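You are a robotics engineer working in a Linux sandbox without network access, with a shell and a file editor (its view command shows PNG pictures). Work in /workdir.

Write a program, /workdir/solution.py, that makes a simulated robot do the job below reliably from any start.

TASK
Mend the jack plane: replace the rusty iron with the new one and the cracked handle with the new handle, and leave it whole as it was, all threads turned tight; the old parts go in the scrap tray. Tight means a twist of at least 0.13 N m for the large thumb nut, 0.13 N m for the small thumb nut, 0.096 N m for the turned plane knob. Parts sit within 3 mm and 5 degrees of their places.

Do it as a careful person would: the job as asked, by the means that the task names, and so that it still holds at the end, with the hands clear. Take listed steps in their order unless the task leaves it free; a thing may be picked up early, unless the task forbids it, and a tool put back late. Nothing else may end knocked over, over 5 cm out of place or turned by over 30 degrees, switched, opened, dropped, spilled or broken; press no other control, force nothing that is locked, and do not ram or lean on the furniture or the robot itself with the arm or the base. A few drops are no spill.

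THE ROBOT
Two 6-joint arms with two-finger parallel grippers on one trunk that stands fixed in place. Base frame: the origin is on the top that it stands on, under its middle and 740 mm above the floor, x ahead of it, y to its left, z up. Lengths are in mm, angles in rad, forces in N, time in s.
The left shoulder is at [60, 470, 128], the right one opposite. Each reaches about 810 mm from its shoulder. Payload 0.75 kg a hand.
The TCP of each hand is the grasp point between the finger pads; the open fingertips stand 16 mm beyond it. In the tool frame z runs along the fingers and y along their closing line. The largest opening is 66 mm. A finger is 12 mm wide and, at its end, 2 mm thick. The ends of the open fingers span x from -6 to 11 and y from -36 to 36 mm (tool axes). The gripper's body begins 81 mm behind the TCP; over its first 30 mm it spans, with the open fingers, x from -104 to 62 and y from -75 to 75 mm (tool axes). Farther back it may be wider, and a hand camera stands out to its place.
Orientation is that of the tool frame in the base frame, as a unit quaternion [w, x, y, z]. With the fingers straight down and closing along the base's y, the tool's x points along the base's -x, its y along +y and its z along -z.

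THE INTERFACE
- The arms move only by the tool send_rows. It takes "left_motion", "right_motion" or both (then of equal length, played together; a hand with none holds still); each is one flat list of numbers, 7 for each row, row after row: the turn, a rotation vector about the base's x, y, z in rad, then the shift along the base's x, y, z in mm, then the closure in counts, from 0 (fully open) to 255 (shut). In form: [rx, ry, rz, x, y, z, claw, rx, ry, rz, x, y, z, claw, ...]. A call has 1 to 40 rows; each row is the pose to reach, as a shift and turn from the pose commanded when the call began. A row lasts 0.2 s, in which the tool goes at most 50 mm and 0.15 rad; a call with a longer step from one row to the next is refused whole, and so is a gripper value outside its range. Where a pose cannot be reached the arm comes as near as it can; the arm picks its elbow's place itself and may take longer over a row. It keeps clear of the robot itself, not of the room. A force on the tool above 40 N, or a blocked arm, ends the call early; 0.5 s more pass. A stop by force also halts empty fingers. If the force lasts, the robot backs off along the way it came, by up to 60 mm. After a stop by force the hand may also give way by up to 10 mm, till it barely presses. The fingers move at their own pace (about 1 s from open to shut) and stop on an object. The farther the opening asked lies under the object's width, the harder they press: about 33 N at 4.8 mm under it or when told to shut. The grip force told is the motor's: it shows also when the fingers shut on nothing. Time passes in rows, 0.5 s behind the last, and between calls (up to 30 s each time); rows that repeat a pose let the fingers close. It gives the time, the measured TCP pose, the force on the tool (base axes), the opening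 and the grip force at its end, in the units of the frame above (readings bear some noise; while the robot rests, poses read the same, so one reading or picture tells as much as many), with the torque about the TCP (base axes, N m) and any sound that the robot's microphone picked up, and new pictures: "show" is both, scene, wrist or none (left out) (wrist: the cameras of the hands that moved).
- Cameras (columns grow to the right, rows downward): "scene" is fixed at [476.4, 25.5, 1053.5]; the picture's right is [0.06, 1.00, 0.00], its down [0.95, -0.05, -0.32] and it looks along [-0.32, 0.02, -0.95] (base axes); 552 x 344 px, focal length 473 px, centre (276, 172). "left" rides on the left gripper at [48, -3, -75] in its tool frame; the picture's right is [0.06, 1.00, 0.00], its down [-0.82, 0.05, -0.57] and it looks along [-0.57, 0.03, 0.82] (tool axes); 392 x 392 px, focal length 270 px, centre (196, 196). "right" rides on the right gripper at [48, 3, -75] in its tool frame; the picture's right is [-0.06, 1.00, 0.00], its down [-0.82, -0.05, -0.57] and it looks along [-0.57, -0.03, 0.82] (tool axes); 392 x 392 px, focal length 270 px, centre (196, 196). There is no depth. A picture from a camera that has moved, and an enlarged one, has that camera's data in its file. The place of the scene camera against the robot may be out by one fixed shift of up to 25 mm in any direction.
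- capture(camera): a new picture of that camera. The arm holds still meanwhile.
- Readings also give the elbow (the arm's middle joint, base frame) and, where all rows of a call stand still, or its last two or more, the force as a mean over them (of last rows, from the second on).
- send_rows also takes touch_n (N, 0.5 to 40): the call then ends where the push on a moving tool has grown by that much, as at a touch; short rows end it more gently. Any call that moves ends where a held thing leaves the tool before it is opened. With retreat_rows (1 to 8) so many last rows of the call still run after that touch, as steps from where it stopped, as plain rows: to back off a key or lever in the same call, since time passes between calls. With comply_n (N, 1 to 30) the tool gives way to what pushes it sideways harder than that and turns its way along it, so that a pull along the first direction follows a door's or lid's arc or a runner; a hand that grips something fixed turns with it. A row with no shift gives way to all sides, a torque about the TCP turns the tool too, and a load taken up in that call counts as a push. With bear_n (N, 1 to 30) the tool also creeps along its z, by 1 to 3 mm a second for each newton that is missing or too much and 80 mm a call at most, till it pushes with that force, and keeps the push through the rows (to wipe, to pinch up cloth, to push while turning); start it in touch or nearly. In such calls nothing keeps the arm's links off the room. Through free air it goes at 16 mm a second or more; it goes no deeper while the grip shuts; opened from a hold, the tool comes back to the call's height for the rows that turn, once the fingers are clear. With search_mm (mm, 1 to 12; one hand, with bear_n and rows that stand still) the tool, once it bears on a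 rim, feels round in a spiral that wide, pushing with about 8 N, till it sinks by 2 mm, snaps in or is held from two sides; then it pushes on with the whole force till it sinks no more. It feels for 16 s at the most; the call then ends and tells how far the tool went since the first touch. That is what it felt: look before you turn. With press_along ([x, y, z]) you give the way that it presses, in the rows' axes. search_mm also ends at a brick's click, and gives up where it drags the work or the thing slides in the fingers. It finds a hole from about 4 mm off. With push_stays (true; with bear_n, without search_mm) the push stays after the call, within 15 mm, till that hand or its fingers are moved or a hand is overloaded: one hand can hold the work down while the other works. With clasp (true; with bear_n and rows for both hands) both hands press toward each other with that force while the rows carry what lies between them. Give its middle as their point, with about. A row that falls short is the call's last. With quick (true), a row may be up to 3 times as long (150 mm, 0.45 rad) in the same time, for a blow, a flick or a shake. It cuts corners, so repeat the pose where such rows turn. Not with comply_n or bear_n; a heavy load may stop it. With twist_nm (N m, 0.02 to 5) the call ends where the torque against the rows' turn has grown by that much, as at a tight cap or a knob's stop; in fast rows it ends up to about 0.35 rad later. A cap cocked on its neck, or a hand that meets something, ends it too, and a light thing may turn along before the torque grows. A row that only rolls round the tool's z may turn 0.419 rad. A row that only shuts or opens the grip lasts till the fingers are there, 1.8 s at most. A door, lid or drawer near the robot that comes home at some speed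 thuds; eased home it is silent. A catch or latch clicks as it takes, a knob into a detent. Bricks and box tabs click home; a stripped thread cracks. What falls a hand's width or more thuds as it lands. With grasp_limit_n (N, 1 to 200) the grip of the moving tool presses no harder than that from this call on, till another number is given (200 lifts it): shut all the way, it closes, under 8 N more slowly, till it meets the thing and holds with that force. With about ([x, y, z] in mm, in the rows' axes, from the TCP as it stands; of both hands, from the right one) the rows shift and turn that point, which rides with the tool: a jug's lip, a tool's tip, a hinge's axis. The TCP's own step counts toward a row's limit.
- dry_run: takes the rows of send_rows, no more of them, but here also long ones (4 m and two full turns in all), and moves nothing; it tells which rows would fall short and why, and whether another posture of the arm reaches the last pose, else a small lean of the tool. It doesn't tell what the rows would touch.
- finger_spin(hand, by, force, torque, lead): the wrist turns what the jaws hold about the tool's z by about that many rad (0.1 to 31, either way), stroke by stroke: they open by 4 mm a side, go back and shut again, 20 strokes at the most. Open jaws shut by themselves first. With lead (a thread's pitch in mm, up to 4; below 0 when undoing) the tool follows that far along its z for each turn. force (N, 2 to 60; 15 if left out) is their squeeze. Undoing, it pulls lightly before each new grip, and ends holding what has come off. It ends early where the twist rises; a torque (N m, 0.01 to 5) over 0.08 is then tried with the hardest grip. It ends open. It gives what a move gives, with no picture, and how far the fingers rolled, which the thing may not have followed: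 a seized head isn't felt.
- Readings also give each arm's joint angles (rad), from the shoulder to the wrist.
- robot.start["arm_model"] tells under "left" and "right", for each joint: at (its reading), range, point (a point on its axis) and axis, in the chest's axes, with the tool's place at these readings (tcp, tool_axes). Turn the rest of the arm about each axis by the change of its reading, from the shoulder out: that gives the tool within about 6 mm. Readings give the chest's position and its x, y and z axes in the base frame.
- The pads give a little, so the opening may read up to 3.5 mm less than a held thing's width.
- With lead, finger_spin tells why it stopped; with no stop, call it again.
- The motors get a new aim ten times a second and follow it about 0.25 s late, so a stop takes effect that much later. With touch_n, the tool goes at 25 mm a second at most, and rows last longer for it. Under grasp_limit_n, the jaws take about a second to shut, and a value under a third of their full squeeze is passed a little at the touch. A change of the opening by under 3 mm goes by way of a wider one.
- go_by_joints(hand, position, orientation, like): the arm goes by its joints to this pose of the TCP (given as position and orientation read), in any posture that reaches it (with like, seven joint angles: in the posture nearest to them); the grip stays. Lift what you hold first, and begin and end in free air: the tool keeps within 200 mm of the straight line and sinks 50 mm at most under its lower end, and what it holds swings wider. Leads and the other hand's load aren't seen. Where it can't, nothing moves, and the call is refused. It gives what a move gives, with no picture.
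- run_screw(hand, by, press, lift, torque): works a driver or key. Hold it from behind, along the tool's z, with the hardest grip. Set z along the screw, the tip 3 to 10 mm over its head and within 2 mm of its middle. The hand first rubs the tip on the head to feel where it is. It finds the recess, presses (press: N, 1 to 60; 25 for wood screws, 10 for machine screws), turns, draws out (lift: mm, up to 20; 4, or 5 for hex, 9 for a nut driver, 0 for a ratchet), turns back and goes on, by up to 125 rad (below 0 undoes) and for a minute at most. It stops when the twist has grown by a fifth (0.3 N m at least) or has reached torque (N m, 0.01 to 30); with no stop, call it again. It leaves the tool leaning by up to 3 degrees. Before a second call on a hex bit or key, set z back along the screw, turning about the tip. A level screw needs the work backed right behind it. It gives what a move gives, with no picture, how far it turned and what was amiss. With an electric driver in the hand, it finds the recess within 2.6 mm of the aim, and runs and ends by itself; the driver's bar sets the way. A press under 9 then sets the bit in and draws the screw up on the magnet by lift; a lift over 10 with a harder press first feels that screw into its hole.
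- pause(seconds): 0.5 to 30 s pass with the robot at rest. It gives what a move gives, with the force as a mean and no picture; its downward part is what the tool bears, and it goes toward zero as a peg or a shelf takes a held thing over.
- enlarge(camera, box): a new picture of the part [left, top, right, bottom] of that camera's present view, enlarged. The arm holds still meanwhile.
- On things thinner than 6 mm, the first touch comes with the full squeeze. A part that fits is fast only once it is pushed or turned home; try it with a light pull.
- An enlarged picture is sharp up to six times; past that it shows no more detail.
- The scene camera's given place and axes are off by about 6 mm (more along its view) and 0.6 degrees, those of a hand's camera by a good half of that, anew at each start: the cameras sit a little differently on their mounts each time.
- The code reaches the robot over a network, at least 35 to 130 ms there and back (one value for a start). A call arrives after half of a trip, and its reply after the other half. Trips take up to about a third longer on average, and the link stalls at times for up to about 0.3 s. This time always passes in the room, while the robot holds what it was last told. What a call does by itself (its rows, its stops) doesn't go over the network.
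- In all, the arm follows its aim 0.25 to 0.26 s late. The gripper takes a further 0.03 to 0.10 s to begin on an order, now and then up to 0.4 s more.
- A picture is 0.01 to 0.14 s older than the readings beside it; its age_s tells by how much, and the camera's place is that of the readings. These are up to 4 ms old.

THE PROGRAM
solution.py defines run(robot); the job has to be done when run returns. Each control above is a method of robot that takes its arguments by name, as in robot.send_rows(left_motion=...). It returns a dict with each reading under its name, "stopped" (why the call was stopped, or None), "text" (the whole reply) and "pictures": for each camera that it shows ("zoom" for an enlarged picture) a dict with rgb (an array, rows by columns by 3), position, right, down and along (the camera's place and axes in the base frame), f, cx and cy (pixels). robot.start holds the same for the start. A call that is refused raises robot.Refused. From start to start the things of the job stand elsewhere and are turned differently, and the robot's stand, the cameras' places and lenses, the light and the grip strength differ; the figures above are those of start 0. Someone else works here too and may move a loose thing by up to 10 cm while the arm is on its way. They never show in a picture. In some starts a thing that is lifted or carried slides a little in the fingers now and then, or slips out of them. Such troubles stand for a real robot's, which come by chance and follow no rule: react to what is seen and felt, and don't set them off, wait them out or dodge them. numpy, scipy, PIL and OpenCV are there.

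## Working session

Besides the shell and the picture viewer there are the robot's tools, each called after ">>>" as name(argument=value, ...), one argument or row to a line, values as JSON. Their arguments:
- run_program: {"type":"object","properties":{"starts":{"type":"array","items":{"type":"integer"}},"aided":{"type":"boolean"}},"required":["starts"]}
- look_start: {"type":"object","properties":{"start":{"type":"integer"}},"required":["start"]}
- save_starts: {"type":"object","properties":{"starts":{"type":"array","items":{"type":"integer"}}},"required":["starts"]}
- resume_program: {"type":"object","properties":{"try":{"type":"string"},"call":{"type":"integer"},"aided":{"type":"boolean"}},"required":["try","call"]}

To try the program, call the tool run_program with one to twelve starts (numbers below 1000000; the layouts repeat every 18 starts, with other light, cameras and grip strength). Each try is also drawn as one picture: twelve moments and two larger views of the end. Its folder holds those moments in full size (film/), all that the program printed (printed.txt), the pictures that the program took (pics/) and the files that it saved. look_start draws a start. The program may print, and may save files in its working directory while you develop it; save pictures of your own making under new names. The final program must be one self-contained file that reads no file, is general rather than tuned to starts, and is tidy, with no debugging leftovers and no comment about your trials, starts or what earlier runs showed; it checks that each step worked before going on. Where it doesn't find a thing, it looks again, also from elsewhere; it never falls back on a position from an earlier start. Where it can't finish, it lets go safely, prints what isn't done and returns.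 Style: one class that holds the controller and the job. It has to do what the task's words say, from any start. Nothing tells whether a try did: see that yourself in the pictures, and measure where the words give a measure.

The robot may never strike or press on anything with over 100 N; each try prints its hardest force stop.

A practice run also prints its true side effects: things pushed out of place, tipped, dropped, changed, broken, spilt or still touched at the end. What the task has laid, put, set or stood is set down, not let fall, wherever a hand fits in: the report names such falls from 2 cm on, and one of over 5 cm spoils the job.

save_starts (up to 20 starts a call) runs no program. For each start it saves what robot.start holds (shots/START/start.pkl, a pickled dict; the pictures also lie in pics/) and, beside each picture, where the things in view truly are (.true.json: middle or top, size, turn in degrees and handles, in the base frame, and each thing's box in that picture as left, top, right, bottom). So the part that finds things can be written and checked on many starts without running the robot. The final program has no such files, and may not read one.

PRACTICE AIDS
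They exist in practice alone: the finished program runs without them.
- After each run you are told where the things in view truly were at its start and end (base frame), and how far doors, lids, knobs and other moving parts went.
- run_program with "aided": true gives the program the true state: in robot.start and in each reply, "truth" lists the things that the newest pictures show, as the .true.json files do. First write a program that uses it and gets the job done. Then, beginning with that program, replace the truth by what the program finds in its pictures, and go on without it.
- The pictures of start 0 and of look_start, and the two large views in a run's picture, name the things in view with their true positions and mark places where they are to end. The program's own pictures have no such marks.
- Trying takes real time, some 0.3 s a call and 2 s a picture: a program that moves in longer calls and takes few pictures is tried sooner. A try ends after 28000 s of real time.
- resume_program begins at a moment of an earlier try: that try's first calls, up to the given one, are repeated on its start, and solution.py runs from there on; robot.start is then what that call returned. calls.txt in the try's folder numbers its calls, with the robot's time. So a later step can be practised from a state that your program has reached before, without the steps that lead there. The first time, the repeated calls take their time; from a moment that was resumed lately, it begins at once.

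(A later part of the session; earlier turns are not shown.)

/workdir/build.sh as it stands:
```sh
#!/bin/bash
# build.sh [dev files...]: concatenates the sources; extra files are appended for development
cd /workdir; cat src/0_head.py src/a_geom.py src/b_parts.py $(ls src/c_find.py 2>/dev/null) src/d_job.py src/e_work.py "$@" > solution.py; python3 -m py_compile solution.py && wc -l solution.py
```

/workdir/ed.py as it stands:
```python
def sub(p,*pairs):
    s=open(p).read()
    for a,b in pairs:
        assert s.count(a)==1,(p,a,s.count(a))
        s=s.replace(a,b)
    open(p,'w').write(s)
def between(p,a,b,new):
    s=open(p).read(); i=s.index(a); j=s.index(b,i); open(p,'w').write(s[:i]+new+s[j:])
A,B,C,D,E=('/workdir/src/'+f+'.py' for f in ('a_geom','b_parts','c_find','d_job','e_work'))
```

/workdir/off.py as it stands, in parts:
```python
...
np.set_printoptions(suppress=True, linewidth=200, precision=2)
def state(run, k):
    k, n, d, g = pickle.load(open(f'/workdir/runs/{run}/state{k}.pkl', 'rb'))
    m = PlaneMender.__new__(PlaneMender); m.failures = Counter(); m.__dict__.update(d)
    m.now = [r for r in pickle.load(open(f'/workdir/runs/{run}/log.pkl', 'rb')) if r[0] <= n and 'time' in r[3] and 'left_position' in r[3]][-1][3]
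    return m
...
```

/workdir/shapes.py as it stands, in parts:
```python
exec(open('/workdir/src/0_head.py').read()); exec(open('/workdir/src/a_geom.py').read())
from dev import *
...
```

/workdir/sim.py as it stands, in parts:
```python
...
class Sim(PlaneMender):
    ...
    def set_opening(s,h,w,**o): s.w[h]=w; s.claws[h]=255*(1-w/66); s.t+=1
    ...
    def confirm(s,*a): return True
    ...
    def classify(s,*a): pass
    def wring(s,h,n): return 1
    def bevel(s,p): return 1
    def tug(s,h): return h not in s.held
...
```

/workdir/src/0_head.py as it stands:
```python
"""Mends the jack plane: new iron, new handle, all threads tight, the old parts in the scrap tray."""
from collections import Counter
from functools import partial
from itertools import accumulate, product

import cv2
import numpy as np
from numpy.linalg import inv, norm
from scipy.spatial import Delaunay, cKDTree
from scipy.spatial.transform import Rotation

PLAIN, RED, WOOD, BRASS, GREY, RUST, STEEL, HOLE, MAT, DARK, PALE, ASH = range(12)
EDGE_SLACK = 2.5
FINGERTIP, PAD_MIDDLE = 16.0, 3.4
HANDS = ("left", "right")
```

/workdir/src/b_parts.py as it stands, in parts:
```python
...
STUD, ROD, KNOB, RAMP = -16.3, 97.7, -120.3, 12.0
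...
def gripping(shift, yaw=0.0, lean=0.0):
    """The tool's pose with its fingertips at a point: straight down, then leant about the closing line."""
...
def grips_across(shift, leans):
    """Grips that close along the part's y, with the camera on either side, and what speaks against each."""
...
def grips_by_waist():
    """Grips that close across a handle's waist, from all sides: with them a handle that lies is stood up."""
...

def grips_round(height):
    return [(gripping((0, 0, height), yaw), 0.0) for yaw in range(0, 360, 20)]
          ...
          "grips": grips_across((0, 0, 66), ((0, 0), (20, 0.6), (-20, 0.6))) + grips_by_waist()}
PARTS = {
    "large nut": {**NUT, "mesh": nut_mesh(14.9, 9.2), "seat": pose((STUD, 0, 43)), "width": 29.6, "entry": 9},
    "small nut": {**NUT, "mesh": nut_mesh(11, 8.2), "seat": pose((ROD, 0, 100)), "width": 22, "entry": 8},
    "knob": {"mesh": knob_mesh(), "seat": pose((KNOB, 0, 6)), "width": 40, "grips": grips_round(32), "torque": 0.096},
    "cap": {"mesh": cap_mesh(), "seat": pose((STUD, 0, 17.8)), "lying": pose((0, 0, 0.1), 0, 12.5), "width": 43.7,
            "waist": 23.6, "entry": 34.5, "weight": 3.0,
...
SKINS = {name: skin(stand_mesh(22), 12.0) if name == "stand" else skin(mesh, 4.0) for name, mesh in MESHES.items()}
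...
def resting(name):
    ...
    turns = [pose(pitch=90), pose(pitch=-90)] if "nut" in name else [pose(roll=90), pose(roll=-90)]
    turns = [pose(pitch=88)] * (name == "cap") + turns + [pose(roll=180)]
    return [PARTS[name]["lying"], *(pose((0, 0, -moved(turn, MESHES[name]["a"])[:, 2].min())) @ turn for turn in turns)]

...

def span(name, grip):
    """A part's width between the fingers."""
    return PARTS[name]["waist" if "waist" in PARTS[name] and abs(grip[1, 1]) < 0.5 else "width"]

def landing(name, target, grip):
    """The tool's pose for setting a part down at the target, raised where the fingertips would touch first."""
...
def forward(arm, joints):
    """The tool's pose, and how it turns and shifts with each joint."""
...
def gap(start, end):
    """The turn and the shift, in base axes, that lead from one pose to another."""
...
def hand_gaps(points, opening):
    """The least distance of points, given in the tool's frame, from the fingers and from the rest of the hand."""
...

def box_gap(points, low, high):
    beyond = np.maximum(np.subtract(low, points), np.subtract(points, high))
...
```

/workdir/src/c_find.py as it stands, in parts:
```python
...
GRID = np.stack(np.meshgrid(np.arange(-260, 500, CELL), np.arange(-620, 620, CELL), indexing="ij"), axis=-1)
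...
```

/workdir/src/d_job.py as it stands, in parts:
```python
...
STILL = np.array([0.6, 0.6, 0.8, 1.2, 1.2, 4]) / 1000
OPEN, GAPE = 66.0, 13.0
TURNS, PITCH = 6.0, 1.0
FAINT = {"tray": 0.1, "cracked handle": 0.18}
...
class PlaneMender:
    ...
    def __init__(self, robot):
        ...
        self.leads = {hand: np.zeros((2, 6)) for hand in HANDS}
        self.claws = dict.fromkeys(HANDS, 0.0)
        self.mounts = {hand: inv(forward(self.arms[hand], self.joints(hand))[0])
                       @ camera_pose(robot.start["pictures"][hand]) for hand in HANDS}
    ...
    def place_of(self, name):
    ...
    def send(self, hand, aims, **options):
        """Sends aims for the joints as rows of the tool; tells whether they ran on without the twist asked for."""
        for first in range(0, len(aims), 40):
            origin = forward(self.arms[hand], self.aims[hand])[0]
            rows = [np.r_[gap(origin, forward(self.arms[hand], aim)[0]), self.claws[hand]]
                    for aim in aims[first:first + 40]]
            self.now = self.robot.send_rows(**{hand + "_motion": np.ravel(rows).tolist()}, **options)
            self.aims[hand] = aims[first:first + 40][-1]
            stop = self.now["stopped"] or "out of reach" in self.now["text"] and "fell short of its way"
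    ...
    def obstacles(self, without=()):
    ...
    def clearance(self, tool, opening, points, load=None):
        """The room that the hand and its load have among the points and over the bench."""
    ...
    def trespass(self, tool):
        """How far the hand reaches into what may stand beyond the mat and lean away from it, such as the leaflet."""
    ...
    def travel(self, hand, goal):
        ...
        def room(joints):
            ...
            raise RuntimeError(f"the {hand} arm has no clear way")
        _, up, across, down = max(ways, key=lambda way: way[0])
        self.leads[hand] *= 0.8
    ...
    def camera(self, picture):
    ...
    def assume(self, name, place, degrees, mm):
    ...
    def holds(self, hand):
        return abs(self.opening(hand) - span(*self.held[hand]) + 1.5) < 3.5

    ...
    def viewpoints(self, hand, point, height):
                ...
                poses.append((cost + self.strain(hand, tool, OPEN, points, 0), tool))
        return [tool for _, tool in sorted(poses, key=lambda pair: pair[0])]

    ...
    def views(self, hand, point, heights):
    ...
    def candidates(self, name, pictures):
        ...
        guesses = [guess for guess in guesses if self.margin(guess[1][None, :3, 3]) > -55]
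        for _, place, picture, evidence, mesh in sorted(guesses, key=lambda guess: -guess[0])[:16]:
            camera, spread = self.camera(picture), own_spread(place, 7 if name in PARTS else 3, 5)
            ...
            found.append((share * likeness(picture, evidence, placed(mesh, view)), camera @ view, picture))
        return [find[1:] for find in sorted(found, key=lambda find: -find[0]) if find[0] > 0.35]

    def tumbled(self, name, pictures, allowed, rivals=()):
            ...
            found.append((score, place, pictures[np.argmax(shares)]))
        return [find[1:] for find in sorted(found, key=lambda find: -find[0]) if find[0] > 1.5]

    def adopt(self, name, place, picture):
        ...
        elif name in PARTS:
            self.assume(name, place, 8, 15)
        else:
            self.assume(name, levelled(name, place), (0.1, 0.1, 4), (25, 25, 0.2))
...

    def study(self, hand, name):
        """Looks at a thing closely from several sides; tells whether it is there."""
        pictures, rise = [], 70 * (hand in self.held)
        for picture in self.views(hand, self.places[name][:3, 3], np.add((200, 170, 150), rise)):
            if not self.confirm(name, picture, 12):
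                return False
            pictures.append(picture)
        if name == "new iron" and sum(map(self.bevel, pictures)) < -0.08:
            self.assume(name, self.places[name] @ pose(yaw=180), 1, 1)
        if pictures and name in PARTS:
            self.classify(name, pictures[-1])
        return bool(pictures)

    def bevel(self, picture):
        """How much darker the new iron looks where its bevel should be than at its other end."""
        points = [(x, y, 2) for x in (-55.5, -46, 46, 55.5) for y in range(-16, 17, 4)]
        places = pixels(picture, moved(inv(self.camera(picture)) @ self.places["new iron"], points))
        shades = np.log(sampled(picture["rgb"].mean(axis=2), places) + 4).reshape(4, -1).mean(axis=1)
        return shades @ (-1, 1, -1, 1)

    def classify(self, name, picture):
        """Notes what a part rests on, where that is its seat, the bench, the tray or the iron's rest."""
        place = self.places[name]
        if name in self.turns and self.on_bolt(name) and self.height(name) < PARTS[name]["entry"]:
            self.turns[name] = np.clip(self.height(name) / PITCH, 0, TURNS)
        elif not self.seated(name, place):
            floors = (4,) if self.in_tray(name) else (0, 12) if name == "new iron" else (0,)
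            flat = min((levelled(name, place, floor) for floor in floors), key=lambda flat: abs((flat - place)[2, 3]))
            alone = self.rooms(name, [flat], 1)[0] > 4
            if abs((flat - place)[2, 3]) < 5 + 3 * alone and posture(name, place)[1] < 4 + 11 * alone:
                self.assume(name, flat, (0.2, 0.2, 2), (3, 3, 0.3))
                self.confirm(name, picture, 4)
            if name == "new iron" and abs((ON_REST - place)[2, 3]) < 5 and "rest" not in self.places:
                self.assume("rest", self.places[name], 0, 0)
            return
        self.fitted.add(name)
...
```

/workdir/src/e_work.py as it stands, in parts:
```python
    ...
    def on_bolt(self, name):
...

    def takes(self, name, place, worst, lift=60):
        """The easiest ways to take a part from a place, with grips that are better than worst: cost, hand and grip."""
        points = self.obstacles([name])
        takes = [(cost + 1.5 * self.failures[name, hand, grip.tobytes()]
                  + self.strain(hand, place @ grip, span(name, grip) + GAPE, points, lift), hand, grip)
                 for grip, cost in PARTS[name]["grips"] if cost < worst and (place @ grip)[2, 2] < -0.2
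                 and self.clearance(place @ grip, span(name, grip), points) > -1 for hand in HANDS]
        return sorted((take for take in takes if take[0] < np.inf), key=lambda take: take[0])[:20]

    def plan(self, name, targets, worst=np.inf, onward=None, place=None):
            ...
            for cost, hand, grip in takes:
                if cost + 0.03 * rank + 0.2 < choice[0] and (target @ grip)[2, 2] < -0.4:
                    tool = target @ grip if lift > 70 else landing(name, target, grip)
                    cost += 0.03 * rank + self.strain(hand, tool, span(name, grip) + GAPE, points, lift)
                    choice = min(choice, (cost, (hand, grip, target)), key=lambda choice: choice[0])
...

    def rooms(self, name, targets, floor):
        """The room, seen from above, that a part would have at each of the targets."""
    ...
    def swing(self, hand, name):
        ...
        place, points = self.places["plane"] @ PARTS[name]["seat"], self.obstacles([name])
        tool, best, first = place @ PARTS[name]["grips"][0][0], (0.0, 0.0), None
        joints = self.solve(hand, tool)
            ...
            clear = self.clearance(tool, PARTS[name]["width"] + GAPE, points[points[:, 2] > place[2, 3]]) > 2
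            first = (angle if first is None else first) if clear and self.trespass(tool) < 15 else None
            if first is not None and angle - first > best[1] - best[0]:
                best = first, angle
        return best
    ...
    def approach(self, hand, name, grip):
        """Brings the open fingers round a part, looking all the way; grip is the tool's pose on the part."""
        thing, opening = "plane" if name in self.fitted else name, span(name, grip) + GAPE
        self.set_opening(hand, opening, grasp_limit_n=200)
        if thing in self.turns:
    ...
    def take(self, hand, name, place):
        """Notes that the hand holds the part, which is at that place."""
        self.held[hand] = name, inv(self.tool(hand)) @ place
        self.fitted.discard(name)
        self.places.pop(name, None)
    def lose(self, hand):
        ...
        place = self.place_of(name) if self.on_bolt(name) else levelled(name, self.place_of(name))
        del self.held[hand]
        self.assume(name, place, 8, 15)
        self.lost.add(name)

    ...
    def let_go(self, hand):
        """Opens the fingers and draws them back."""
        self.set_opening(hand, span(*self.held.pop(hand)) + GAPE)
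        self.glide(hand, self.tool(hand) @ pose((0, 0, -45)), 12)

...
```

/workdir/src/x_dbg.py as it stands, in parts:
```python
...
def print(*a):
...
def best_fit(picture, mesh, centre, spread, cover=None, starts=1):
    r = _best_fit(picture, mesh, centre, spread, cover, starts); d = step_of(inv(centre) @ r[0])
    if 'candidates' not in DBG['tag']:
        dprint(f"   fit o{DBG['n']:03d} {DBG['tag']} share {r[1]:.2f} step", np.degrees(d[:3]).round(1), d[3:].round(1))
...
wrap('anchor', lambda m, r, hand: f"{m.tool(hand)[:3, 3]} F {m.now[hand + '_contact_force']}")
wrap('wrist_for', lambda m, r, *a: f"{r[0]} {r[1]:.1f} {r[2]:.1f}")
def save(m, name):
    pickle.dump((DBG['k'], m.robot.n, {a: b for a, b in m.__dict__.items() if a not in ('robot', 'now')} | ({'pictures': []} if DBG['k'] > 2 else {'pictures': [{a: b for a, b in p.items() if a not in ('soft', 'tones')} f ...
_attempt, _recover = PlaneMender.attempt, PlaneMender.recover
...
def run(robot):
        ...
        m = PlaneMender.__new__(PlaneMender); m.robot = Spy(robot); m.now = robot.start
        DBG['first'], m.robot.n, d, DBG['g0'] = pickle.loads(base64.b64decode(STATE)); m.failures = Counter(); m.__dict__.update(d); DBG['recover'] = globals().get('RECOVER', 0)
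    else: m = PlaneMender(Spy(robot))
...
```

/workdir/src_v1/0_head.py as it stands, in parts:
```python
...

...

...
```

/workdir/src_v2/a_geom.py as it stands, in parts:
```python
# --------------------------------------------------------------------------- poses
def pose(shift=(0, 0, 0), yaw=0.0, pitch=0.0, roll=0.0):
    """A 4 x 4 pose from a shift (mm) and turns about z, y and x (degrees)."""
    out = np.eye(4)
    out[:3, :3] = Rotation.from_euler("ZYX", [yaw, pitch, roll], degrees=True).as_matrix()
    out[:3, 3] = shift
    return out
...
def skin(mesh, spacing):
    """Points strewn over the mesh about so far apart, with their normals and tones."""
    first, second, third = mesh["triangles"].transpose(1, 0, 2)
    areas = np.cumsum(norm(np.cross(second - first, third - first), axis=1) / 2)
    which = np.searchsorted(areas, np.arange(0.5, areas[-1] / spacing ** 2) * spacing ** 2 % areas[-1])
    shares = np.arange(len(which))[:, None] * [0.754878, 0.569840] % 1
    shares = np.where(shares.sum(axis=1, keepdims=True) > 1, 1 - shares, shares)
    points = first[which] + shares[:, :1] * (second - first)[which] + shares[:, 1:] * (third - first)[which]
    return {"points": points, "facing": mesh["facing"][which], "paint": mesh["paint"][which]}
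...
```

View /tmp/m.png

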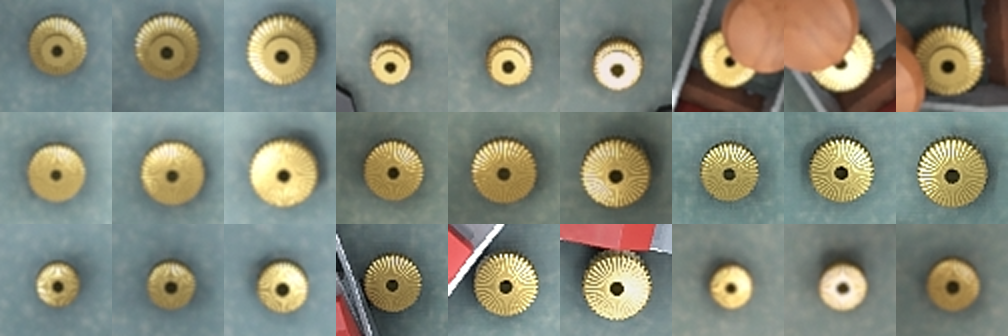

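```bash
cd /workdir && cp -r src src_v3 && cat > /tmp/e2.py <<'E'
import sys; sys.path.insert(0,'/workdir')
from ed import *
between(B,'def grips_round(','PARTS = {','''def grips_round(height, leans=(0,), cost=0.0, step=20):
    """Grips on a round thing's axis from all sides, with the pads' middle on it where they lean."""
    return [(gripping((0, 0, height), yaw, lean) @ pose((-PAD_MIDDLE * (lean % 180 != 0), 0, 0)), cost)
            for lean in leans for yaw in range(0, 360, step)]


IRON_SEAT = pose((STUD - 0.4, 0, 15.5), 0, -RAMP)
SLANTS = ((45, 4), (-45, 4), (135, 4), (-135, 4))
NUT = {"lying": pose(), "weight": 0.4, "torque": 0.13,
       "grips": grips_round(2.5) + grips_round(7, (0, 20, -20), 3.5, 30) + grips_round(11, (180, 160, -160), 4, 30)
       + grips_round(8, (45, -45, 135, -135), 4, 30) + grips_round(8, (90, -90), 4, 180)
       + grips_round(3.5, (180, 165, -165), 6, 30)}
ON_REST = pose((0, 0, 14))
IRON = {"seat": IRON_SEAT, "lying": pose((0, 0, 2)), "width": 47.4, "entry": 39.5, "weight": 1.74,
        "grips": grips_across((47.5, 0, -6), ((0, 0), (-12, 0.3))) + grips_across((47.5, 0, -1.2), ((0, 2),))
        + grips_across((0, 0, -6), ((0, 3), (15, 3.2), (-15, 3.2)))
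        + [grip for x, lean in product((0, -20, 20, -45, -54, 54), (0, 25, -25))
           for grip in grips_across((x, 0, -1.2), ((lean, 4 + abs(x) / 40 + abs(lean) / 20),))]}
HANDLE = {"seat": pose((ROD, 0, 6)), "lying": pose(), "width": 23.8, "waist": 40.3, "entry": 102, "weight": 0.7,
          "grips": grips_across((0, 0, 66), ((0, 0), (20, 0.6), (-20, 0.6))) + grips_by_waist()
          + [grip for z, lean in product((25, 45, 70), (35, 50, 65, 90, 120))
             for grip in grips_across((0, 0, z), ((lean, 4), (-lean, 4)))]}
''')
sub(B,('''"width": 29.6, "entry": 9},''','''"width": 29.6,
                  "collar": 18.4, "entry": 9},'''),
('''"width": 22, "entry": 8},''','''"width": 22,
                  "collar": 16.4, "entry": 8},'''),
('''    turns = [pose(pitch=88)] * (name == "cap") + turns + [pose(roll=180)]
''','''    turns = [pose(pitch=88)] * (name == "cap") + turns + [pose(pitch=97.3), pose(pitch=-102)] * ("handle" in name)
    turns += [pose(roll=180)] * ("handle" not in name)
'''),
('''def span(name, grip):
    """A part's width between the fingers."""
''','''def usual(name, place):
    """Of the places at which a part looks the same, the one with a nut's y level or with an iron's face up."""
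    if "nut" in name:
        return place @ pose(yaw=np.degrees(np.arctan2(place[2, 1], place[2, 0])))
    return place @ pose(roll=180 * ("iron" in name and tilt(place) > 90))


def squared(name, grip):
    """The same grip, with a nut counted as turned so that the fingers close along its y."""
    return pose(yaw=np.degrees(np.arctan2(grip[0, 1], grip[1, 1])) * ("nut" in name)) @ grip


def span(name, grip):
    """A part's width between the fingers."""
    if "nut" in name and grip[2, 2] > 0 and moved(grip, (0, 0, FINGERTIP))[2] < 5.2:
        return PARTS[name]["collar"]
'''),
('''def box_gap(points''','''def passes(name, grip):
    """Whether the open fingers get to that grip without touching the part on their way."""
    return all(min(hand_gaps(moved(inv(grip @ pose((0, 0, -back))), SKINS[name]["points"]),
                             span(name, grip) + GAPE)) > 2.5 - 2 * ("nut" in name) for back in (0, 15, 30, 50))


def box_gap(points'''))
sub('/workdir/src/0_head.py',('FINGERTIP, PAD_MIDDLE = 16.0, 3.4\n','FINGERTIP, PAD_MIDDLE = 16.0, 3.4\nOPEN, GAPE = 66.0, 13.0\n'))
sub(D,('OPEN, GAPE = 66.0, 13.0\n',''),
('''        self.claws = dict.fromkeys(HANDS, 0.0)
''','''        self.claws, self.widths = dict.fromkeys(HANDS, 0.0), {}
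        self.grips = {name: [grip for grip in part["grips"] if passes(name, grip[0])] for name, part in PARTS.items()}
'''),
('abs(self.opening(hand) - span(*self.held[hand]) + 1.5) < 3.5','abs(self.opening(hand) - self.widths[hand]) < 3.5'),
('''            self.assume(name, place, 8, 15)
        else:''','''            self.assume(name, usual(name, place), 8, 15)
        else:'''))
between(D,'    def study(','    def bevel(','''    def study(self, hand, name):
        """Looks at a thing closely from several sides, and settles which way round it lies; tells if it is there."""
        pictures, ribs = [], []
        for picture in self.views(hand, self.places[name][:3, 3], np.add((200, 170, 150), 70 * (hand in self.held))):
            if not self.confirm(name, picture, 12):
                return False
            pictures.append(picture)
            if "nut" in name and abs(self.places[name][2, 2]) > 0.7:
                ribs.append(self.ribs(name, picture))
        place = self.places[name]
        if name == "new iron" and sum(map(self.bevel, pictures)) < -0.08:
            self.assume(name, place @ pose(yaw=180), 1, 1)
        elif ribs and (max(ribs) > 2) != (tilt(place) < 90):
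            self.assume(name, place @ pose((0, 0, 17.7), roll=180), 3, 3)
        elif "waist" in PARTS.get(name, ()) and len(pictures) > 1:
            for other, _ in self.tumbled(name, pictures, norm(GRID - place[:2, 3], axis=2) < 70, [place])[:1]:
                if norm(turn_of(inv(place) @ other)) > 0.3:
                    self.assume(name, other, 3, 3)
        if self.places[name] is not place and not any([self.confirm(name, picture, 4) for picture in pictures]):
            return False
        if pictures and name in PARTS:
            self.classify(name, pictures[-1])
        return bool(pictures)

    def ribs(self, name, picture):
        """How much more a nut's upper face varies round its hole than away from it; only its top is ribbed there."""
        view = inv(self.camera(picture)) @ self.places[name] @ pose((0, 0, 13.5 * (tilt(self.places[name]) < 90)))
        middle = np.clip(pixels(picture, view[:3, 3]), 33, np.subtract(picture["rgb"].shape[1::-1], 33))
        box = np.r_[middle - 32, middle + 32].round().astype(int).tolist()
        zoom = self.robot.enlarge(camera=picture["hand"], box=box)["pictures"]["zoom"]
        rings = np.array([circle(radius, 0, 120) for radius in np.arange(4.8, 7, 0.3)])
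        shades = sampled(cv2.GaussianBlur(zoom["rgb"].mean(axis=2), (0, 0), 1), pixels(zoom, moved(view, rings)))
        return np.median(abs(np.diff(shades, axis=1))) / (np.median(abs(np.diff(shades, axis=0))) + 0.1)

''')
sub(E,('''        points = self.obstacles([name])
        takes = [(cost + 1.5 * self.failures[name, hand, grip.tobytes()]
                  + self.strain(hand, place @ grip, span(name, grip) + GAPE, points, lift), hand, grip)
                 for grip, cost in PARTS[name]["grips"] if cost < worst and (place @ grip)[2, 2] < -0.2
                 and self.clearance(place @ grip, span(name, grip), points) > -1 for hand in HANDS]
''','''        points, takes = self.obstacles([name]), []
        for grip, cost in self.grips[name]:
            tool, width = place @ grip, span(name, grip)
            if cost < worst and tool[2, 2] < -0.2 and self.clearance(tool, width, points) > -1:
                gape = self.gape(tool, width, points)
                takes += [(cost + (GAPE - gape) / 3 + 1.5 * self.failures[name, hand, grip.tobytes()]
                           + self.strain(hand, tool, width + gape, points, lift), hand, grip) for hand in HANDS]
'''),
('''    def takes(self''','''    def gape(self, tool, width, points):
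        """How much wider than a thing the fingers open to get round it: less than usual where there is no room."""
        return max((GAPE, 9, 5), key=lambda gape: min(self.clearance(tool, width + gape, points), 0))

    def takes(self'''),
('''                if cost + 0.03 * rank + 0.2 < choice[0] and (target @ grip)[2, 2] < -0.4:
                    tool = target @ grip if lift > 70 else landing(name, target, grip)
''','''                if cost + 0.03 * rank + 0.2 < choice[0] and (target @ squared(name, grip))[2, 2] < -0.4:
                    tool = target @ squared(name, grip) if lift > 70 else landing(name, target, squared(name, grip))
'''),
('''        thing, opening = "plane" if name in self.fitted else name, span(name, grip) + GAPE
''','''        thing, width = "plane" if name in self.fitted else name, span(name, grip)
        opening = width + self.gape(self.place_of(name) @ grip, width, self.obstacles([name]))
'''),
('''        self.held[hand] = name, inv(self.tool(hand)) @ place
''','''        self.held[hand] = name, inv(squared(name, inv(place) @ self.tool(hand)))
        self.widths[hand] = self.opening(hand)
'''),
('''        self.set_opening(hand, span(*self.held.pop(hand)) + GAPE)
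''','''        del self.held[hand]
        self.set_opening(hand, self.widths[hand] + 1.5 + GAPE)
'''))
E
python3 /tmp/e2.py && ./build.sh && grep -n "span(" src/*.py | cut -c1-170; cat sim.py | head -60
```

```text
1976 solution.py
src/b_parts.py:176:def span(name, grip):
src/b_parts.py:291:                             span(name, grip) + GAPE)) > 2.5 - 2 * ("nut" in name) for back in (0, 15, 30, 50))
src/e_work.py:44:            tool, width = place @ grip, span(name, grip)
src/e_work.py:68:                    cost += 0.03 * rank + self.strain(hand, tool, span(name, grip) + GAPE, points, lift)
src/e_work.py:102:            return min(self.strain(hand, target @ grip, span(name, grip) + GAPE, points, 60)
src/e_work.py:103:                       + self.strain(hand, seat @ grip, span(name, grip) + GAPE, points, 75)
src/e_work.py:139:        thing, width = "plane" if name in self.fitted else name, span(name, grip)
src/e_work.py:214:        opening, points, tool = span(name, grip) + GAPE, self.obstacles([name]), self.place_of(name) @ grip
src/e_work.py:233:            self.close(hand, name, span(name, grip))
"""Kinematic dry job: perfect arms, true places, no pictures. sim.py [layouts] (env SEED: shuffle loose things, DROP: chance of a drop)"""
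from off import *
import json, sys, os, traceback
from multiprocessing import Pool
TN={'plane':'jack plane','tray':'scrap tray','new iron':'new iron','new handle':'new handle'}
class R:
    class Refused(Exception): pass
class Sim(PlaneMender):
    def joints(s,h): return s.q[h].copy() if hasattr(s,'q') else super().joints(h)
    def opening(s,h): return s.w[h]
    def force(s,h): return 0
    def edges(s,h,j): return np.array([j,j])
    def send(s,h,aims,**o):
        s.q[h]=s.aims[h]=aims[-1]; s.t+=.2*len(aims)+.5
        return 'twist_nm' not in o or (o['twist_nm']<.1 and s.turns[s.part]>.9)
    def anchor(s,h): s.adrift[h]=False
    def set_opening(s,h,w,**o): s.w[h]=w; s.claws[h]=255*(1-w/66); s.t+=1
    def close(s,h,n,w,force=200): s.w[h]=w-1.5; s.claws[h]=255
    def photo(s,h): s.t+=.8; return {'hand':h}
    def look(s,h,n): return s.photo(h)
    def inspect(s,p): pass
    def verify(s,h,n): pass
    def confirm(s,*a): return True
    def search(s,n):
        assert s.study(s.nearest_hand(n),n),'no view'; s.lost.discard(n)
    def classify(s,*a): pass
    def wring(s,h,n): return 1
    def bevel(s,p): return 1
    def tug(s,h): return h not in s.held
    def survey(s):
        for h in HANDS: s.q[h]=s.aims[h]=s.solve(h,PARKED[h])
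        list(s.overview())
        for n in ('plane','tray','new handle'): s.search(n)
    def locate(s,n): s.search(n)
    def plan(s,n,*a,**k):
        r=super().plan(n,*a,**k)
        if r and "place" not in k: s.out.append(f"{n.split()[0][:2]}{n.split()[-1][:1]}:{r[0][0]}{180-tilt(s.place_of(n)@r[1]):.0f}>({r[2][0,3]:.0f},{r[2][1,3]:.0f})")
        return r
    def wrist_for(s,n):
        r=super().wrist_for(n); s.out.append(f"{n[0]}@{r[0][0]}{r[2]-r[1]:.1f}"); return r
    def attempt(s,step,n):
        s.part=n
        try: step(n) if n else step(); return True
        except RuntimeError as e: s.out.append(f"\n   FAIL {step.__name__} {n}: {e} {[f.name for f in traceback.extract_tb(e.__traceback__)][1:]}"); return False
def make(L):
    r=R(); r.start=pickle.load(open(f'shots/{L}/start.pkl','rb')); m=Sim(r); m.q=dict(m.aims); m.w=dict.fromkeys(HANDS,66.); m.t=0; m.out=[]
    t={o['name']:o for o in json.load(open(f'shots/{L}/pics/000_scene.true.json'))['things']}
    for k in range(L+18,78,18): t={**{o['name']:o for o in json.load(open(f'shots/{k}/pics/000_scene.true.json'))['things']},**t}
    for n,k in TN.items(): m.places[n]=pose((*t[k]['centre'][:2],14*(n=='new iron')),t[k]['yaw'])
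    m.places['rest']=m.places['new iron']
    if L==1: m.places['new handle']=state('025_start73',1).places['new handle']
    if L==15: m.places['new handle']=state('025_start87',1).places['new handle']
    c=state('025_start79' if L==7 else '025_start78',3); m.margins=np.maximum(c.margins,np.where((abs(GRID[...,0]-(60 if L==7 else 170))<110)&(abs(GRID[...,1])<380),50,-99)).astype(np.float32)
    m.arms['right' if L==7 else 'left']['elbow room']=150
    return m
def one(L):
    m=make(L); t0=time.time(); import io,contextlib
    with contextlib.redirect_stdout(io.StringIO()): m.mend()
    return f"{L} {m.t:.0f}s cpu{time.time()-t0:.0f} "+' '.join(m.out)
if __name__=='__main__':
```

```bash
cd /workdir && cat > /tmp/e3.py <<'E'
import sys; sys.path.insert(0,'/workdir')
from ed import *
sub(B,('"nut" in name and grip[2, 2] > 0 and','"nut" in name and grip[2, 2] > 0.9 and'))
sub(E,('self.widths[hand] + 1.5 + GAPE','self.widths[hand] + GAPE'))
G='m.grips = {name: [grip for grip in part["grips"] if passes(name, grip[0])] for name, part in PARTS.items()}'
sub('/workdir/off.py',('m.__dict__.update(d)\n','m.widths = {}; m.__dict__.update(d); m.grips = GR\n'),('def state(','GR = '+G.split(' = ',1)[1]+'\ndef state('))
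sub('/workdir/src/x_dbg.py',('m.__dict__.update(d);','m.widths = {h: m.opening(h) for h in HANDS}; m.__dict__.update(d); '+G+';'),("('robot', 'now')","('robot', 'now', 'grips')"),
("wrap('wrist_for'","wrap('ribs', lambda m, r, name, *a: f\"{r:.2f} {tru(m, name)}\")\nwrap('tumbled', lambda m, r, name, *a: ' ; '.join(_pl(c[0]) for c in r[:2]))\nwrap('wrist_for'"),
("if 'candidates' not in DBG['tag']","if 'candidates' not in DBG['tag'] and 'tumbled' not in DBG['tag']"))
sub('/workdir/sim.py',("    def bevel(s,p): return 1\n","    def bevel(s,p): return 1\n    def ribs(s,n,p): return 9*(tilt(s.places[n])<90)\n    def tumbled(s,*a): return []\n"))
E
python3 /tmp/e3.py && ./build.sh && python3 -c "
from off import *
print({n:(len(GR[n]),len(PARTS[n]['grips'])) for n in PARTS})
t=time.time(); {name: [grip for grip in part['grips'] if passes(name, grip[0])] for name, part in PARTS.items()}; print(time.time()-t)
m=state('035_start167','3r153'); n='large nut'; m.places[n]=m.places['plane']@pose((-94.4,-4.1,19.3),roll=180)
T=m.takes(n,m.places[n],np.inf); print([(round(c,1),h,span(n,g),round(180-tilt(m.places[n]@g))) for c,h,g in T[:6]])
m=state('035_start168','11r555'); n='new handle'
T=m.takes(n,m.places[n],np.inf); print([(round(c,1),h,span(n,g),round(180-tilt(m.places[n]@g))) for c,h,g in T[:6]])
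m=state('035_start171','6r235'); n='new iron'; m.places[n]=usual(n,m.places[n])
T=m.takes(n,m.places[n],np.inf); print([(round(c,1),h,span(n,g),round(180-tilt(m.places[n]@g))) for c,h,g in T[:6]])
"; timeout 550 python3 sim.py 2>&1 | cut -c1-330
```

```text
1976 solution.py
{'large nut': (178, 178), 'small nut': (178, 178), 'knob': (18, 18), 'cap': (66, 68), 'rusty iron': (48, 48), 'new iron': (48, 48), 'cracked handle': (102, 138), 'new handle': (102, 138)}
0.6580405235290527
[(np.float64(7.6), 'right', 18.4, 15), (np.float64(7.9), 'left', 18.4, 15), (np.float64(10.2), 'right', 18.4, 15), (np.float64(10.5), 'left', 18.4, 15), (np.float64(11.0), 'right', 18.4, 15), (np.float64(11.7), 'left', 18.4, 15)]
[(np.float64(4.1), 'left', 23.8, 7), (np.float64(4.1), 'left', 23.8, 7), (np.float64(4.1), 'left', 23.8, 7), (np.float64(4.1), 'left', 23.8, 7), (np.float64(4.1), 'left', 23.8, 7), (np.float64(4.1), 'left', 23.8, 7)]
[(np.float64(0.7), 'left', 47.4, 12), (np.float64(1.1), 'left', 47.4, 4), (np.float64(2.4), 'left', 47.4, 4), (np.float64(2.5), 'left', 47.4, 12), (np.float64(4.0), 'left', 47.4, 26), (np.float64(4.9), 'left', 47.4, 12)]
0 998s cpu18 l@r5.8 lan:r0>(240,30) cac:r0>(100,-120) rui:r12>(270,-280) nei:l0>(171,-35) cac:r12>(170,-35) lan:r0>(170,-35) l@r5.8 s@l5.8 smn:l0>(200,105) crh:r20>(210,-295) neh:l0>(126,70) smn:l0>(126,70) s@l5.8 k@r5.8 l@r5.8
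1 1080s cpu25 neh:l28>(140,305) l@l3.8 lan:l0>(200,55) cac:l0>(220,-45) rui:r12>(220,-230) nei:l0>(104,49) cac:l12>(104,50) lan:l0>(104,50) l@l3.8 s@l5.8 smn:l0>(180,130) crh:l0>(200,5) crh:r20>(115,-245) neh:l0>(94,163) smn:l0>(94,163) s@l5.8 k@r5.8 l@l3.8
2 1000s cpu17 l@l5.8 lan:l0>(240,80) cac:l0>(220,180) rui:r12>(220,-230) nei:l0>(167,12) cac:l12>(167,13) lan:l0>(167,13) l@l5.8 s@l5.8 smn:l0>(200,155) crh:r20>(160,-245) neh:l0>(126,119) smn:l0>(126,119) s@l5.8 k@r5.8 l@l5.8
3 1069s cpu26 l@l5.8 lan:l0>(220,130) cac:l0>(20,180) rui:r12>(220,-230) nei:l0>(208,336) nei:l0>(148,44) cac:l12>(148,44) lan:l0>(148,44) l@l5.8 s@l5.8 smn:l0>(220,155) crh:l0>(220,5) crh:r20>(160,-245) neh:l0>(128,156) smn:l0>(128,156) s@l5.8 k@r5.8 l@l5.8
4 1042s cpu23 l@l5.8 lan:l0>(240,55) cac:l0>(80,180) rui:r12>(220,-230) nei:l12>(149,65) cac:l12>(149,65) lan:l0>(149,65) l@l5.8 s@l5.8 smn:l0>(100,205) crh:l0>(220,-20) crh:r20>(160,-245) neh:l0>(183,174) smn:l0>(183,174) s@l5.8 k@r5.8 l@l5.8
5 1041s cpu26 l@l5.8 lan:l0>(220,55) cac:l0>(240,-45) rui:r12>(220,-230) nei:l0>(137,18) cac:l12>(137,19) lan:l0>(137,19) l@l5.8 s@l5.8 smn:l0>(220,130) crh:l0>(240,-20) crh:r20>(160,-245) neh:l0>(129,132) smn:l0>(129,132) s@l5.8 k@r5.8 l@l5.8
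6 1002s cpu18 l@l5.8 lan:l0>(220,55) cac:l0>(260,-45) rui:r12>(220,-230) nei:l0>(137,19) cac:l12>(137,19) lan:l0>(137,19) l@l5.8 s@l5.8 smn:l0>(200,105) crh:r20>(160,-245) neh:l0>(109,130) smn:l0>(109,130) s@l5.8 k@r5.8 l@l5.8
7 1057s cpu20 l@r4.0 lan:r0>(200,-20) cac:r0>(180,-220) rui:l12>(-20,230) nei:r0>(112,-6) cac:r12>(112,-7) lan:r0>(112,-7) l@r4.0 s@r5.8 smn:r0>(20,-170) crh:l20>(85,215) neh:r0>(104,-120) smn:r0>(104,-120) s@r5.8 k@l5.8 l@r4.0
8 1032s cpu18 l@l5.8 lan:l0>(220,30) cac:l0>(240,105) rui:r12>(270,-280) nei:l0>(138,2) cac:l12>(138,2) lan:l0>(138,2) l@l5.8 s@l5.8 smn:l0>(200,130) crh:r20>(210,-295) neh:r20>(115,114) smn:l0>(115,114) s@l5.8 k@r5.8 l@l5.8
9 1056s cpu26 l@l5.8 lan:l0>(240,5) cac:l0>(80,180) rui:r12>(220,-230) nei:l12>(157,32) cac:l12>(157,32) lan:l0>(157,32) l@l5.8 s@l5.8 smn:l0>(100,155) crh:l0>(240,-20) crh:r20>(160,-245) neh:l0>(186,142) smn:l0>(186,142) s@l5.8 k@r5.8 l@l5.8
10 1061s cpu26 l@l5.8 lan:l0>(260,55) cac:l0>(80,130) rui:r12>(220,-230) nei:l0>(168,59) cac:l12>(168,60) lan:l0>(168,60) l@l5.8 s@l5.8 smn:l0>(80,155) crh:l0>(260,5) crh:r20>(160,-245) neh:l0>(174,174) smn:l0>(174,174) s@l5.8 k@r5.8 l@l5.8
11 1094s cpu30 l@l5.8 lan:l0>(240,55) cac:l0>(240,-45) rui:r12>(220,-230) nei:l0>(178,333) nei:l0>(147,63) cac:l12>(147,63) lan:l0>(147,63) l@l5.8 s@l5.8 smn:l0>(80,180) crh:l0>(220,-20) crh:r20>(160,-245) neh:l0>(170,175) smn:l0>(170,175) s@l5.8 k@r5.8 l@l5.8
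12 1063s cpu22 l@r5.8 lan:r0>(200,-45) cac:r0>(200,-120) rui:r12>(220,-280) nei:l0>(108,297) nei:l0>(112,-34) cac:r12>(112,-33) lan:r0>(112,-33) l@r5.8 s@l5.8 smn:l0>(220,80) crh:r20>(160,-295) neh:l0>(128,80) smn:l0>(128,80) s@l5.8 k@r5.8 l@r5.8
13 1048s cpu23 l@l5.8 lan:l0>(240,130) cac:l0>(20,180) rui:r12>(270,-230) nei:l0>(169,67) cac:l12>(169,67) lan:l0>(169,67) l@l5.8 s@l5.8 smn:l0>(220,205) crh:l0>(260,80) crh:r20>(165,-270) neh:l0>(135,176) smn:l0>(135,176) s@l5.8 k@r5.8 l@l5.8
14 1066s cpu19 l@l4.0 lan:l0>(200,5) cac:l0>(220,205) rui:r12>(220,-230) nei:l12>(112,20) cac:l12>(112,20) lan:l0>(112,20) l@l4.0 s@l5.8 smn:l0>(180,180) crh:r20>(160,-245) neh:l0>(94,132) smn:l0>(94,132) s@l5.8 k@r5.8 l@l4.0
15 1111s cpu27 neh:l8>(40,155) l@l5.8 lan:l0>(220,55) cac:l0>(260,155) rui:r12>(220,-230) nei:l0>(136,76) cac:l12>(136,76) lan:l0>(136,76) l@l5.8 s@l5.8 smn:l0>(240,155) crh:l0>(220,-20) crh:r20>(160,-245) neh:l0>(159,188) smn:l0>(159,188) s@l5.8 k@r4.0 l@l5.8
16 1048s cpu23 l@r5.8 lan:r0>(120,-120) cac:r0>(20,-170) rui:r12>(270,-280) nei:l0>(205,329) nei:l0>(200,-24) cac:r12>(200,-23) lan:r0>(200,-23) l@r5.8 s@l5.8 smn:l0>(180,205) crh:r20>(210,-295) neh:l0>(186,90) smn:l0>(186,90) s@l5.8 k@r5.8 l@r5.8
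17 1052s cpu22 l@l5.8 lan:l0>(240,-45) cac:l0>(280,55) rui:r12>(220,-280) nei:l0>(162,7) cac:l12>(162,7) lan:l0>(162,7) l@l5.8 s@l5.8 smn:l0>(100,155) crh:l20>(240,-70) crh:r20>(160,-295) neh:l0>(188,118) smn:l0>(188,118) s@l5.8 k@r5.8 l@l5.8
```

```bash
cd /workdir && cat > /tmp/e4.py <<'E'
import sys; sys.path.insert(0,'/workdir')
from ed import *
between(E,'    def takes(','    def rooms(','''    def takes(self, name, place, grips, lift=60):
        """The easiest ways to take a part from a place with these grips, one of each kind: cost, hand and grip."""
        points, takes = self.obstacles([name]), {}
        for grip, cost in grips:
            tool, width = place @ grip, span(name, grip)
            if tool[2, 2] < -0.2 and self.clearance(tool, width, points) > -1:
                gape = self.gape(tool, width, points)
                for hand in HANDS:
                    takes.setdefault((hand, *squared(name, grip).round(1).flat), []).append(
                        (cost + (GAPE - gape) / 3 + 1.5 * self.failures[name, hand, grip.tobytes()]
                         + self.strain(hand, tool, width + gape, points, lift), hand, grip))
        takes = sorted((min(kind, key=first) for kind in takes.values()), key=first)
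        return [take for take in takes[:20] if take[0] < np.inf]

    def plan(self, name, targets, worst=np.inf, onward=None, place=None):
        """The hand, grip and target that serve best to move a part, or None; early targets are preferred.

        Grips have to be better than worst. onward tells whether the work can go on from a target. With place, the
        part is imagined to rest there."""
        if not targets:
            return None
        grips = [(grip, cost) for grip, cost in self.grips[name]
                 if cost < worst and (targets[0][0] @ squared(name, grip))[2, 2] < -0.4]
        if place is not None:
            takes = self.takes(name, place, grips)
        else:
            takes = [(0, hand, inv(grip)) for hand, (held, grip) in self.held.items() if held == name] or self.takes(
                name, self.place_of(name), grips, PARTS[name]["entry"] + 25 if self.on_bolt(name) else 60)
        points, best = self.obstacles([name]), (np.inf, None)
        for rank, (target, lift) in enumerate(targets):
            choice = best
            for cost, hand, grip in takes:
                hold = squared(name, grip)
                if cost + 0.03 * rank + 0.2 < choice[0] and (target @ hold)[2, 2] < -0.4:
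                    tool = target @ hold if lift > 70 else landing(name, target, hold)
                    cost += 0.03 * rank + self.strain(hand, tool, span(name, grip) + GAPE, points, lift)
                    choice = min(choice, (cost, (hand, grip, target)), key=first)
            if choice is not best and (onward is None or onward(target)):
                best = choice
        return best[1]

''')
sub(E,('''        tool, best, first = place @ PARTS[name]["grips"][0][0], (0.0, 0.0), None''','''        tool, best, low = place @ PARTS[name]["grips"][0][0], (0.0, 0.0), None'''),
('''            first = (angle if first is None else first) if clear and self.trespass(tool) < 15 else None
            if first is not None and angle - first > best[1] - best[0]:
                best = first, angle''','''            low = (angle if low is None else low) if clear and self.trespass(tool) < 15 else None
            if low is not None and angle - low > best[1] - best[0]:
                best = low, angle'''))
sub(D,('key=lambda way: way[0])','key=first)'),('key=lambda pair: pair[0])','key=first)'),
('sorted(guesses, key=lambda guess: -guess[0])','sorted(guesses, key=first, reverse=True)'),
('sorted(found, key=lambda find: -find[0]) if find[0] > 0.35','sorted(found, key=first, reverse=True) if find[0] > 0.35'),
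('sorted(found, key=lambda find: -find[0]) if find[0] > 1.5','sorted(found, key=first, reverse=True) if find[0] > 1.5'),
('''        for first in range(0, len(aims), 40):
            origin = forward(self.arms[hand], self.aims[hand])[0]
            rows = [np.r_[gap(origin, forward(self.arms[hand], aim)[0]), self.claws[hand]]
                    for aim in aims[first:first + 40]]
''','''        for batch in (aims[k:k + 40] for k in range(0, len(aims), 40)):
            origin = forward(self.arms[hand], self.aims[hand])[0]
            rows = [np.r_[gap(origin, forward(self.arms[hand], aim)[0]), self.claws[hand]] for aim in batch]
'''),('aims[first:first + 40][-1]','batch[-1]'))
sub(A,('''# --------------------------------------------------------------------------- poses
''','''# --------------------------------------------------------------------------- poses
def first(items):
    return items[0]


'''),('''    first, second, third = mesh["triangles"].transpose(1, 0, 2)
    areas = np.cumsum(norm(np.cross(second - first, third - first), axis=1) / 2)
''','''    a, b, c = mesh["triangles"].transpose(1, 0, 2)
    areas = np.cumsum(norm(np.cross(b - a, c - a), axis=1) / 2)
'''),('first[which] + shares[:, :1] * (second - first)[which] + shares[:, 1:] * (third - first)[which]','a[which] + shares[:, :1] * (b - a)[which] + shares[:, 1:] * (c - a)[which]'))
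E
python3 /tmp/e4.py && head -22 src/a_geom.py && ./build.sh && cat mc.py
```

```text
# --------------------------------------------------------------------------- poses
def first(items):
    return items[0]


def pose(shift=(0, 0, 0), yaw=0.0, pitch=0.0, roll=0.0):
    """A 4 x 4 pose from a shift (mm) and turns about z, y and x (degrees)."""
    out = np.eye(4)
    out[:3, :3] = Rotation.from_euler("ZYX", [yaw, pitch, roll], degrees=True).as_matrix()
    out[:3, 3] = shift
    return out


def nudge(step):
    """The pose for a rotation vector followed by a shift (six numbers)."""
    out = np.eye(4)
    out[:3, :3] = Rotation.from_rotvec(step[:3]).as_matrix()
    out[:3, 3] = step[3:]
    return out


def turn_of(matrix):
1986 solution.py
"""mc.py N [part]: planner on parts dropped in random flat postures"""
from sim import *
FIT={'large nut':({'knob','new iron','cap','cracked handle','small nut'},'screw_on'),'cap':({'knob','new iron','cracked handle','small nut'},'fit'),
 'new iron':({'knob','cracked handle','small nut'},'fit'),'rusty iron':({'knob','cracked handle','small nut'},'scrap'),
 'cracked handle':({'knob','new iron','cap','large nut'},'scrap'),'new handle':({'knob','new iron','cap','large nut'},'fit'),'small nut':({'knob','new iron','cap','large nut','new handle'},'screw_on')}
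def case(k):
    rng=np.random.default_rng(k); L=rng.choice([l for l in range(18) if l not in (1,15)]); m=make(L)
    name=sys.argv[2] if len(sys.argv)>2 else list(FIT)[k%7]
    for h in HANDS: m.q[h]=m.aims[h]=m.solve(h,PARKED[h])
    m.fitted=set(FIT[name][0])
    for n in m.fitted: m.places.pop(n,None)
    m.places.pop(name,None)
    for n in ('large nut','cap','small nut'):
        if n not in m.fitted and n!=name: m.places[n]=m.spots(n,(m.places['plane']@PARTS[n]['seat'])[:2,3],resting(n)[0])[0][0]
    R=resting(name); r=rng.integers(len(R)) if 'handle' not in name else rng.integers(1,3)
    for _ in range(999):
        c=(m.places['plane']@PARTS[name]['seat'])[:2,3]+rng.normal(0,70,2)
        P=pose((*c,0),rng.uniform(0,360))@R[r]; pts=moved(P,SKINS[name]['points'])
        gapp=cKDTree(m.obstacles([name])[:,:2]).query(pts[:,:2])[0].min()
        if gapp>2.5 and m.margin(pts[::9]).min()>0: break
    m.places[name]=P; m.part=name; t0=time.time()
    import io,contextlib; o=io.StringIO()
    with contextlib.redirect_stdout(o): ok=PlaneMender.attempt(m,getattr(m,FIT[name][1]),name)
    m.out.append(' / '.join(sorted(set(o.getvalue().split('\n'))))[-200:].replace('Mishap: the',''))
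    return ok,f"{k} L{L} {name} rest{r} at {c.round()} gap {gapp:.0f} cpu{time.time()-t0:.0f} "+' '.join(m.out).replace('\n','')[:330]
if __name__=='__main__':
    n=0;N=int(sys.argv[1])
    for ok,o in Pool(2).imap(case,[int(k) for k in os.environ['K'].split()] if 'K' in os.environ else range(N)):
        n+=ok
        if not ok or os.environ.get('V'): print(o,flush=True)
    print(n,'of',N)
```

```bash
cd /workdir && cat mkresume.py pl.sh; ls runs/035_start167/state* runs/035_start163/state* | tr '\n' ' '; python3 mkresume.py 035_start167 3r130 4; ./build.sh src/x_dbg.py src/x_state.py
```

```text
import sys,pickle,base64
b=open(f'runs/{sys.argv[1]}/state{sys.argv[2]}.pkl','rb').read()
open('src/x_state.py','w').write(f'STATE = {base64.b64encode(b)!r}\n'+(f'LAST = {sys.argv[3]}\n' if len(sys.argv)>3 else '')+('RECOVER = 1\n' if 'r' in sys.argv[2] else ''))
print('call',pickle.loads(b)[1])
#!/bin/bash
# pl.sh RUN FROMSTEP [grep -v pattern]: compact log
awk -v s="==== $2 " 'index($0,s)==1{f=1} f' runs/$1/log.txt | grep -v '^ *\.\?$' | sed -E 's/ +/ /g; s/\[ /[/g; s/ \]/]/g; s/ sd .*//; s/(left|right) //; s/\.0\b//g' | grep -vE "${3:-XXXX}" | cut -c1-${4:-190}
runs/035_start163/state0.pkl runs/035_start163/state1.pkl runs/035_start163/state10.pkl runs/035_start163/state11.pkl runs/035_start163/state11r737.pkl runs/035_start163/state12.pkl runs/035_start163/state12r1083.pkl runs/035_start163/state12r845.pkl runs/035_start163/state12r857.pkl runs/035_start163/state12r878.pkl runs/035_start163/state12r919.pkl runs/035_start163/state12r924.pkl runs/035_start163/state13.pkl runs/035_start163/state1r81.pkl runs/035_start163/state1r99.pkl runs/035_start163/state2.pkl runs/035_start163/state3.pkl runs/035_start163/state4.pkl runs/035_start163/state5.pkl runs/035_start163/state6.pkl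 runs/035_start163/state6r350.pkl runs/035_start163/state7.pkl runs/035_start163/state8.pkl runs/035_start163/state9.pkl runs/035_start167/state0.pkl runs/035_start167/state1.pkl runs/035_start167/state2.pkl runs/035_start167/state3.pkl runs/035_start167/state3r130.pkl runs/035_start167/state3r153.pkl runs/035_start167/state3r179.pkl runs/035_start167/state3r206.pkl runs/035_start167/state3r233.pkl runs/035_start167/state3r273.pkl runs/035_start167/state4.pkl call 130
2084 solution.py
```

>>> resume_program(
  try="035_start167",
  call=130,
  aided=true,
)

```text
start 167: the program ran to its end; ended at 381 s after 5 calls; force stops 0; side effects: none; picture: runs/036_start167/film.png
truly, at the start (base frame, mm): jack plane middle [136.0, 35.0, 54.0], turned 94.0 degrees; new iron middle [227.0, 298.0, 14.0], turned 101.0 degrees; lever cap middle [137.0, 12.0, 26.0], turned 94.0 degrees; new handle middle [39.0, 89.0, 47.0], turned 176.0 degrees; turned plane knob middle [143.0, -85.0, 32.0], turned 94.0 degrees; large thumb nut middle [137.0, 19.0, 50.0], turned 94.0 degrees; small thumb nut middle [130.0, 132.0, 107.0], turned 94.0 degrees; rusty iron middle [137.0, 18.0, 16.0], turned 94.0 degrees; cracked handle middle [130.0, 132.0, 53.0], turned 94.0 degrees; scrap tray middle [160.0, -230.0, 14.0], turned 90.0 degrees; iron rest middle [197.0, 293.0, 6.0], turned 101.0 degrees
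truly, at the end (base frame, mm): jack plane middle [135.0, 36.0, 54.0], turned 93.0 degrees; new iron middle [227.0, 298.0, 14.0], turned 101.0 degrees; lever cap middle [137.0, 14.0, 26.0], turned 93.0 degrees; new handle middle [39.0, 89.0, 47.0], turned 176.0 degrees; turned plane knob middle [143.0, -83.0, 32.0], turned 93.0 degrees; large thumb nut middle [178.0, -88.0, 14.0], turned 59.0 degrees; rusty iron middle [136.0, 20.0, 16.0], turned 93.0 degrees; cracked handle middle [130.0, 134.0, 53.0], turned 93.0 degrees; scrap top [160.0, -230.0, 4.0], turned 90.0 degrees; scrap tray middle [160.0, -230.0, 14.0], turned 90.0 degrees; iron rest middle [197.0, 293.0, 6.0], turned 101.0 degrees; plane leaflet middle [-185.0, 151.0, 133.0], turned 86.0 degrees
teps and self.attempt(*steps[0]):
                    ~~~~~~~~~~~~^^^^^^^^^^^
  File "solution.py", line 2064, in attempt
    if DBG.pop('recover', 0): m.recover(name)
                              ~~~~~~~~~^^^^^^
  File "solution.py", line 2068, in recover
    save(m, f"state{DBG['k']}r{m.robot.n}.pkl"); dprint('---- recover', name, m.lost); _recover(m, name, tries)
                                                                                       ~~~~~~~~^^^^^^^^^^^^^^^^
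  File "solution.py", line 1943, in recover
    self.lay_out(name, self.place_of(name)[:2, 3])
    ~~~~~~~~~~~~^^^^^^^^^^^^^^^^^^^^^^^^^^^^^^^^^^
  File "solution.py", line 1688, in lay_out
    if any(self.move(name, spots, worst, check) for check in checks for worst in (3, np.inf)):
       ~~~^^^^^^^^^^^^^^^^^^^^^^^^^^^^^^^^^^^^^^^^^^^^^^^^^^^^^^^^^^^^^^^^^^^^^^^^^^^^^^^^^^^
  File "solution.py", line 1688, in <genexpr>
    if any(self.move(name, spots, worst, check) for check in checks for worst in (3, np.inf)):
           ~~~~~~~~~^^^^^^^^^^^^^^^^^^^^^^^^^^^
  File "solution.py", line 1667, in move
    self.put(hand, target, support)
    ~~~~~~~~^^^^^^^^^^^^^^^^^^^^^^^
  File "solution.py", line 1650, in put
    self.inspect(self.photo(hand))
    ~~~~~~~~~~~~^^^^^^^^^^^^^^^^^^
  File "solution.py", line 2026, in g
    r = f(self, *a, **k)
  File "solution.py", line 1140, in inspect
    raise RuntimeError(f"the {name} is not seen in the fingers")
RuntimeError: the large nut is not seen in the fingers
```

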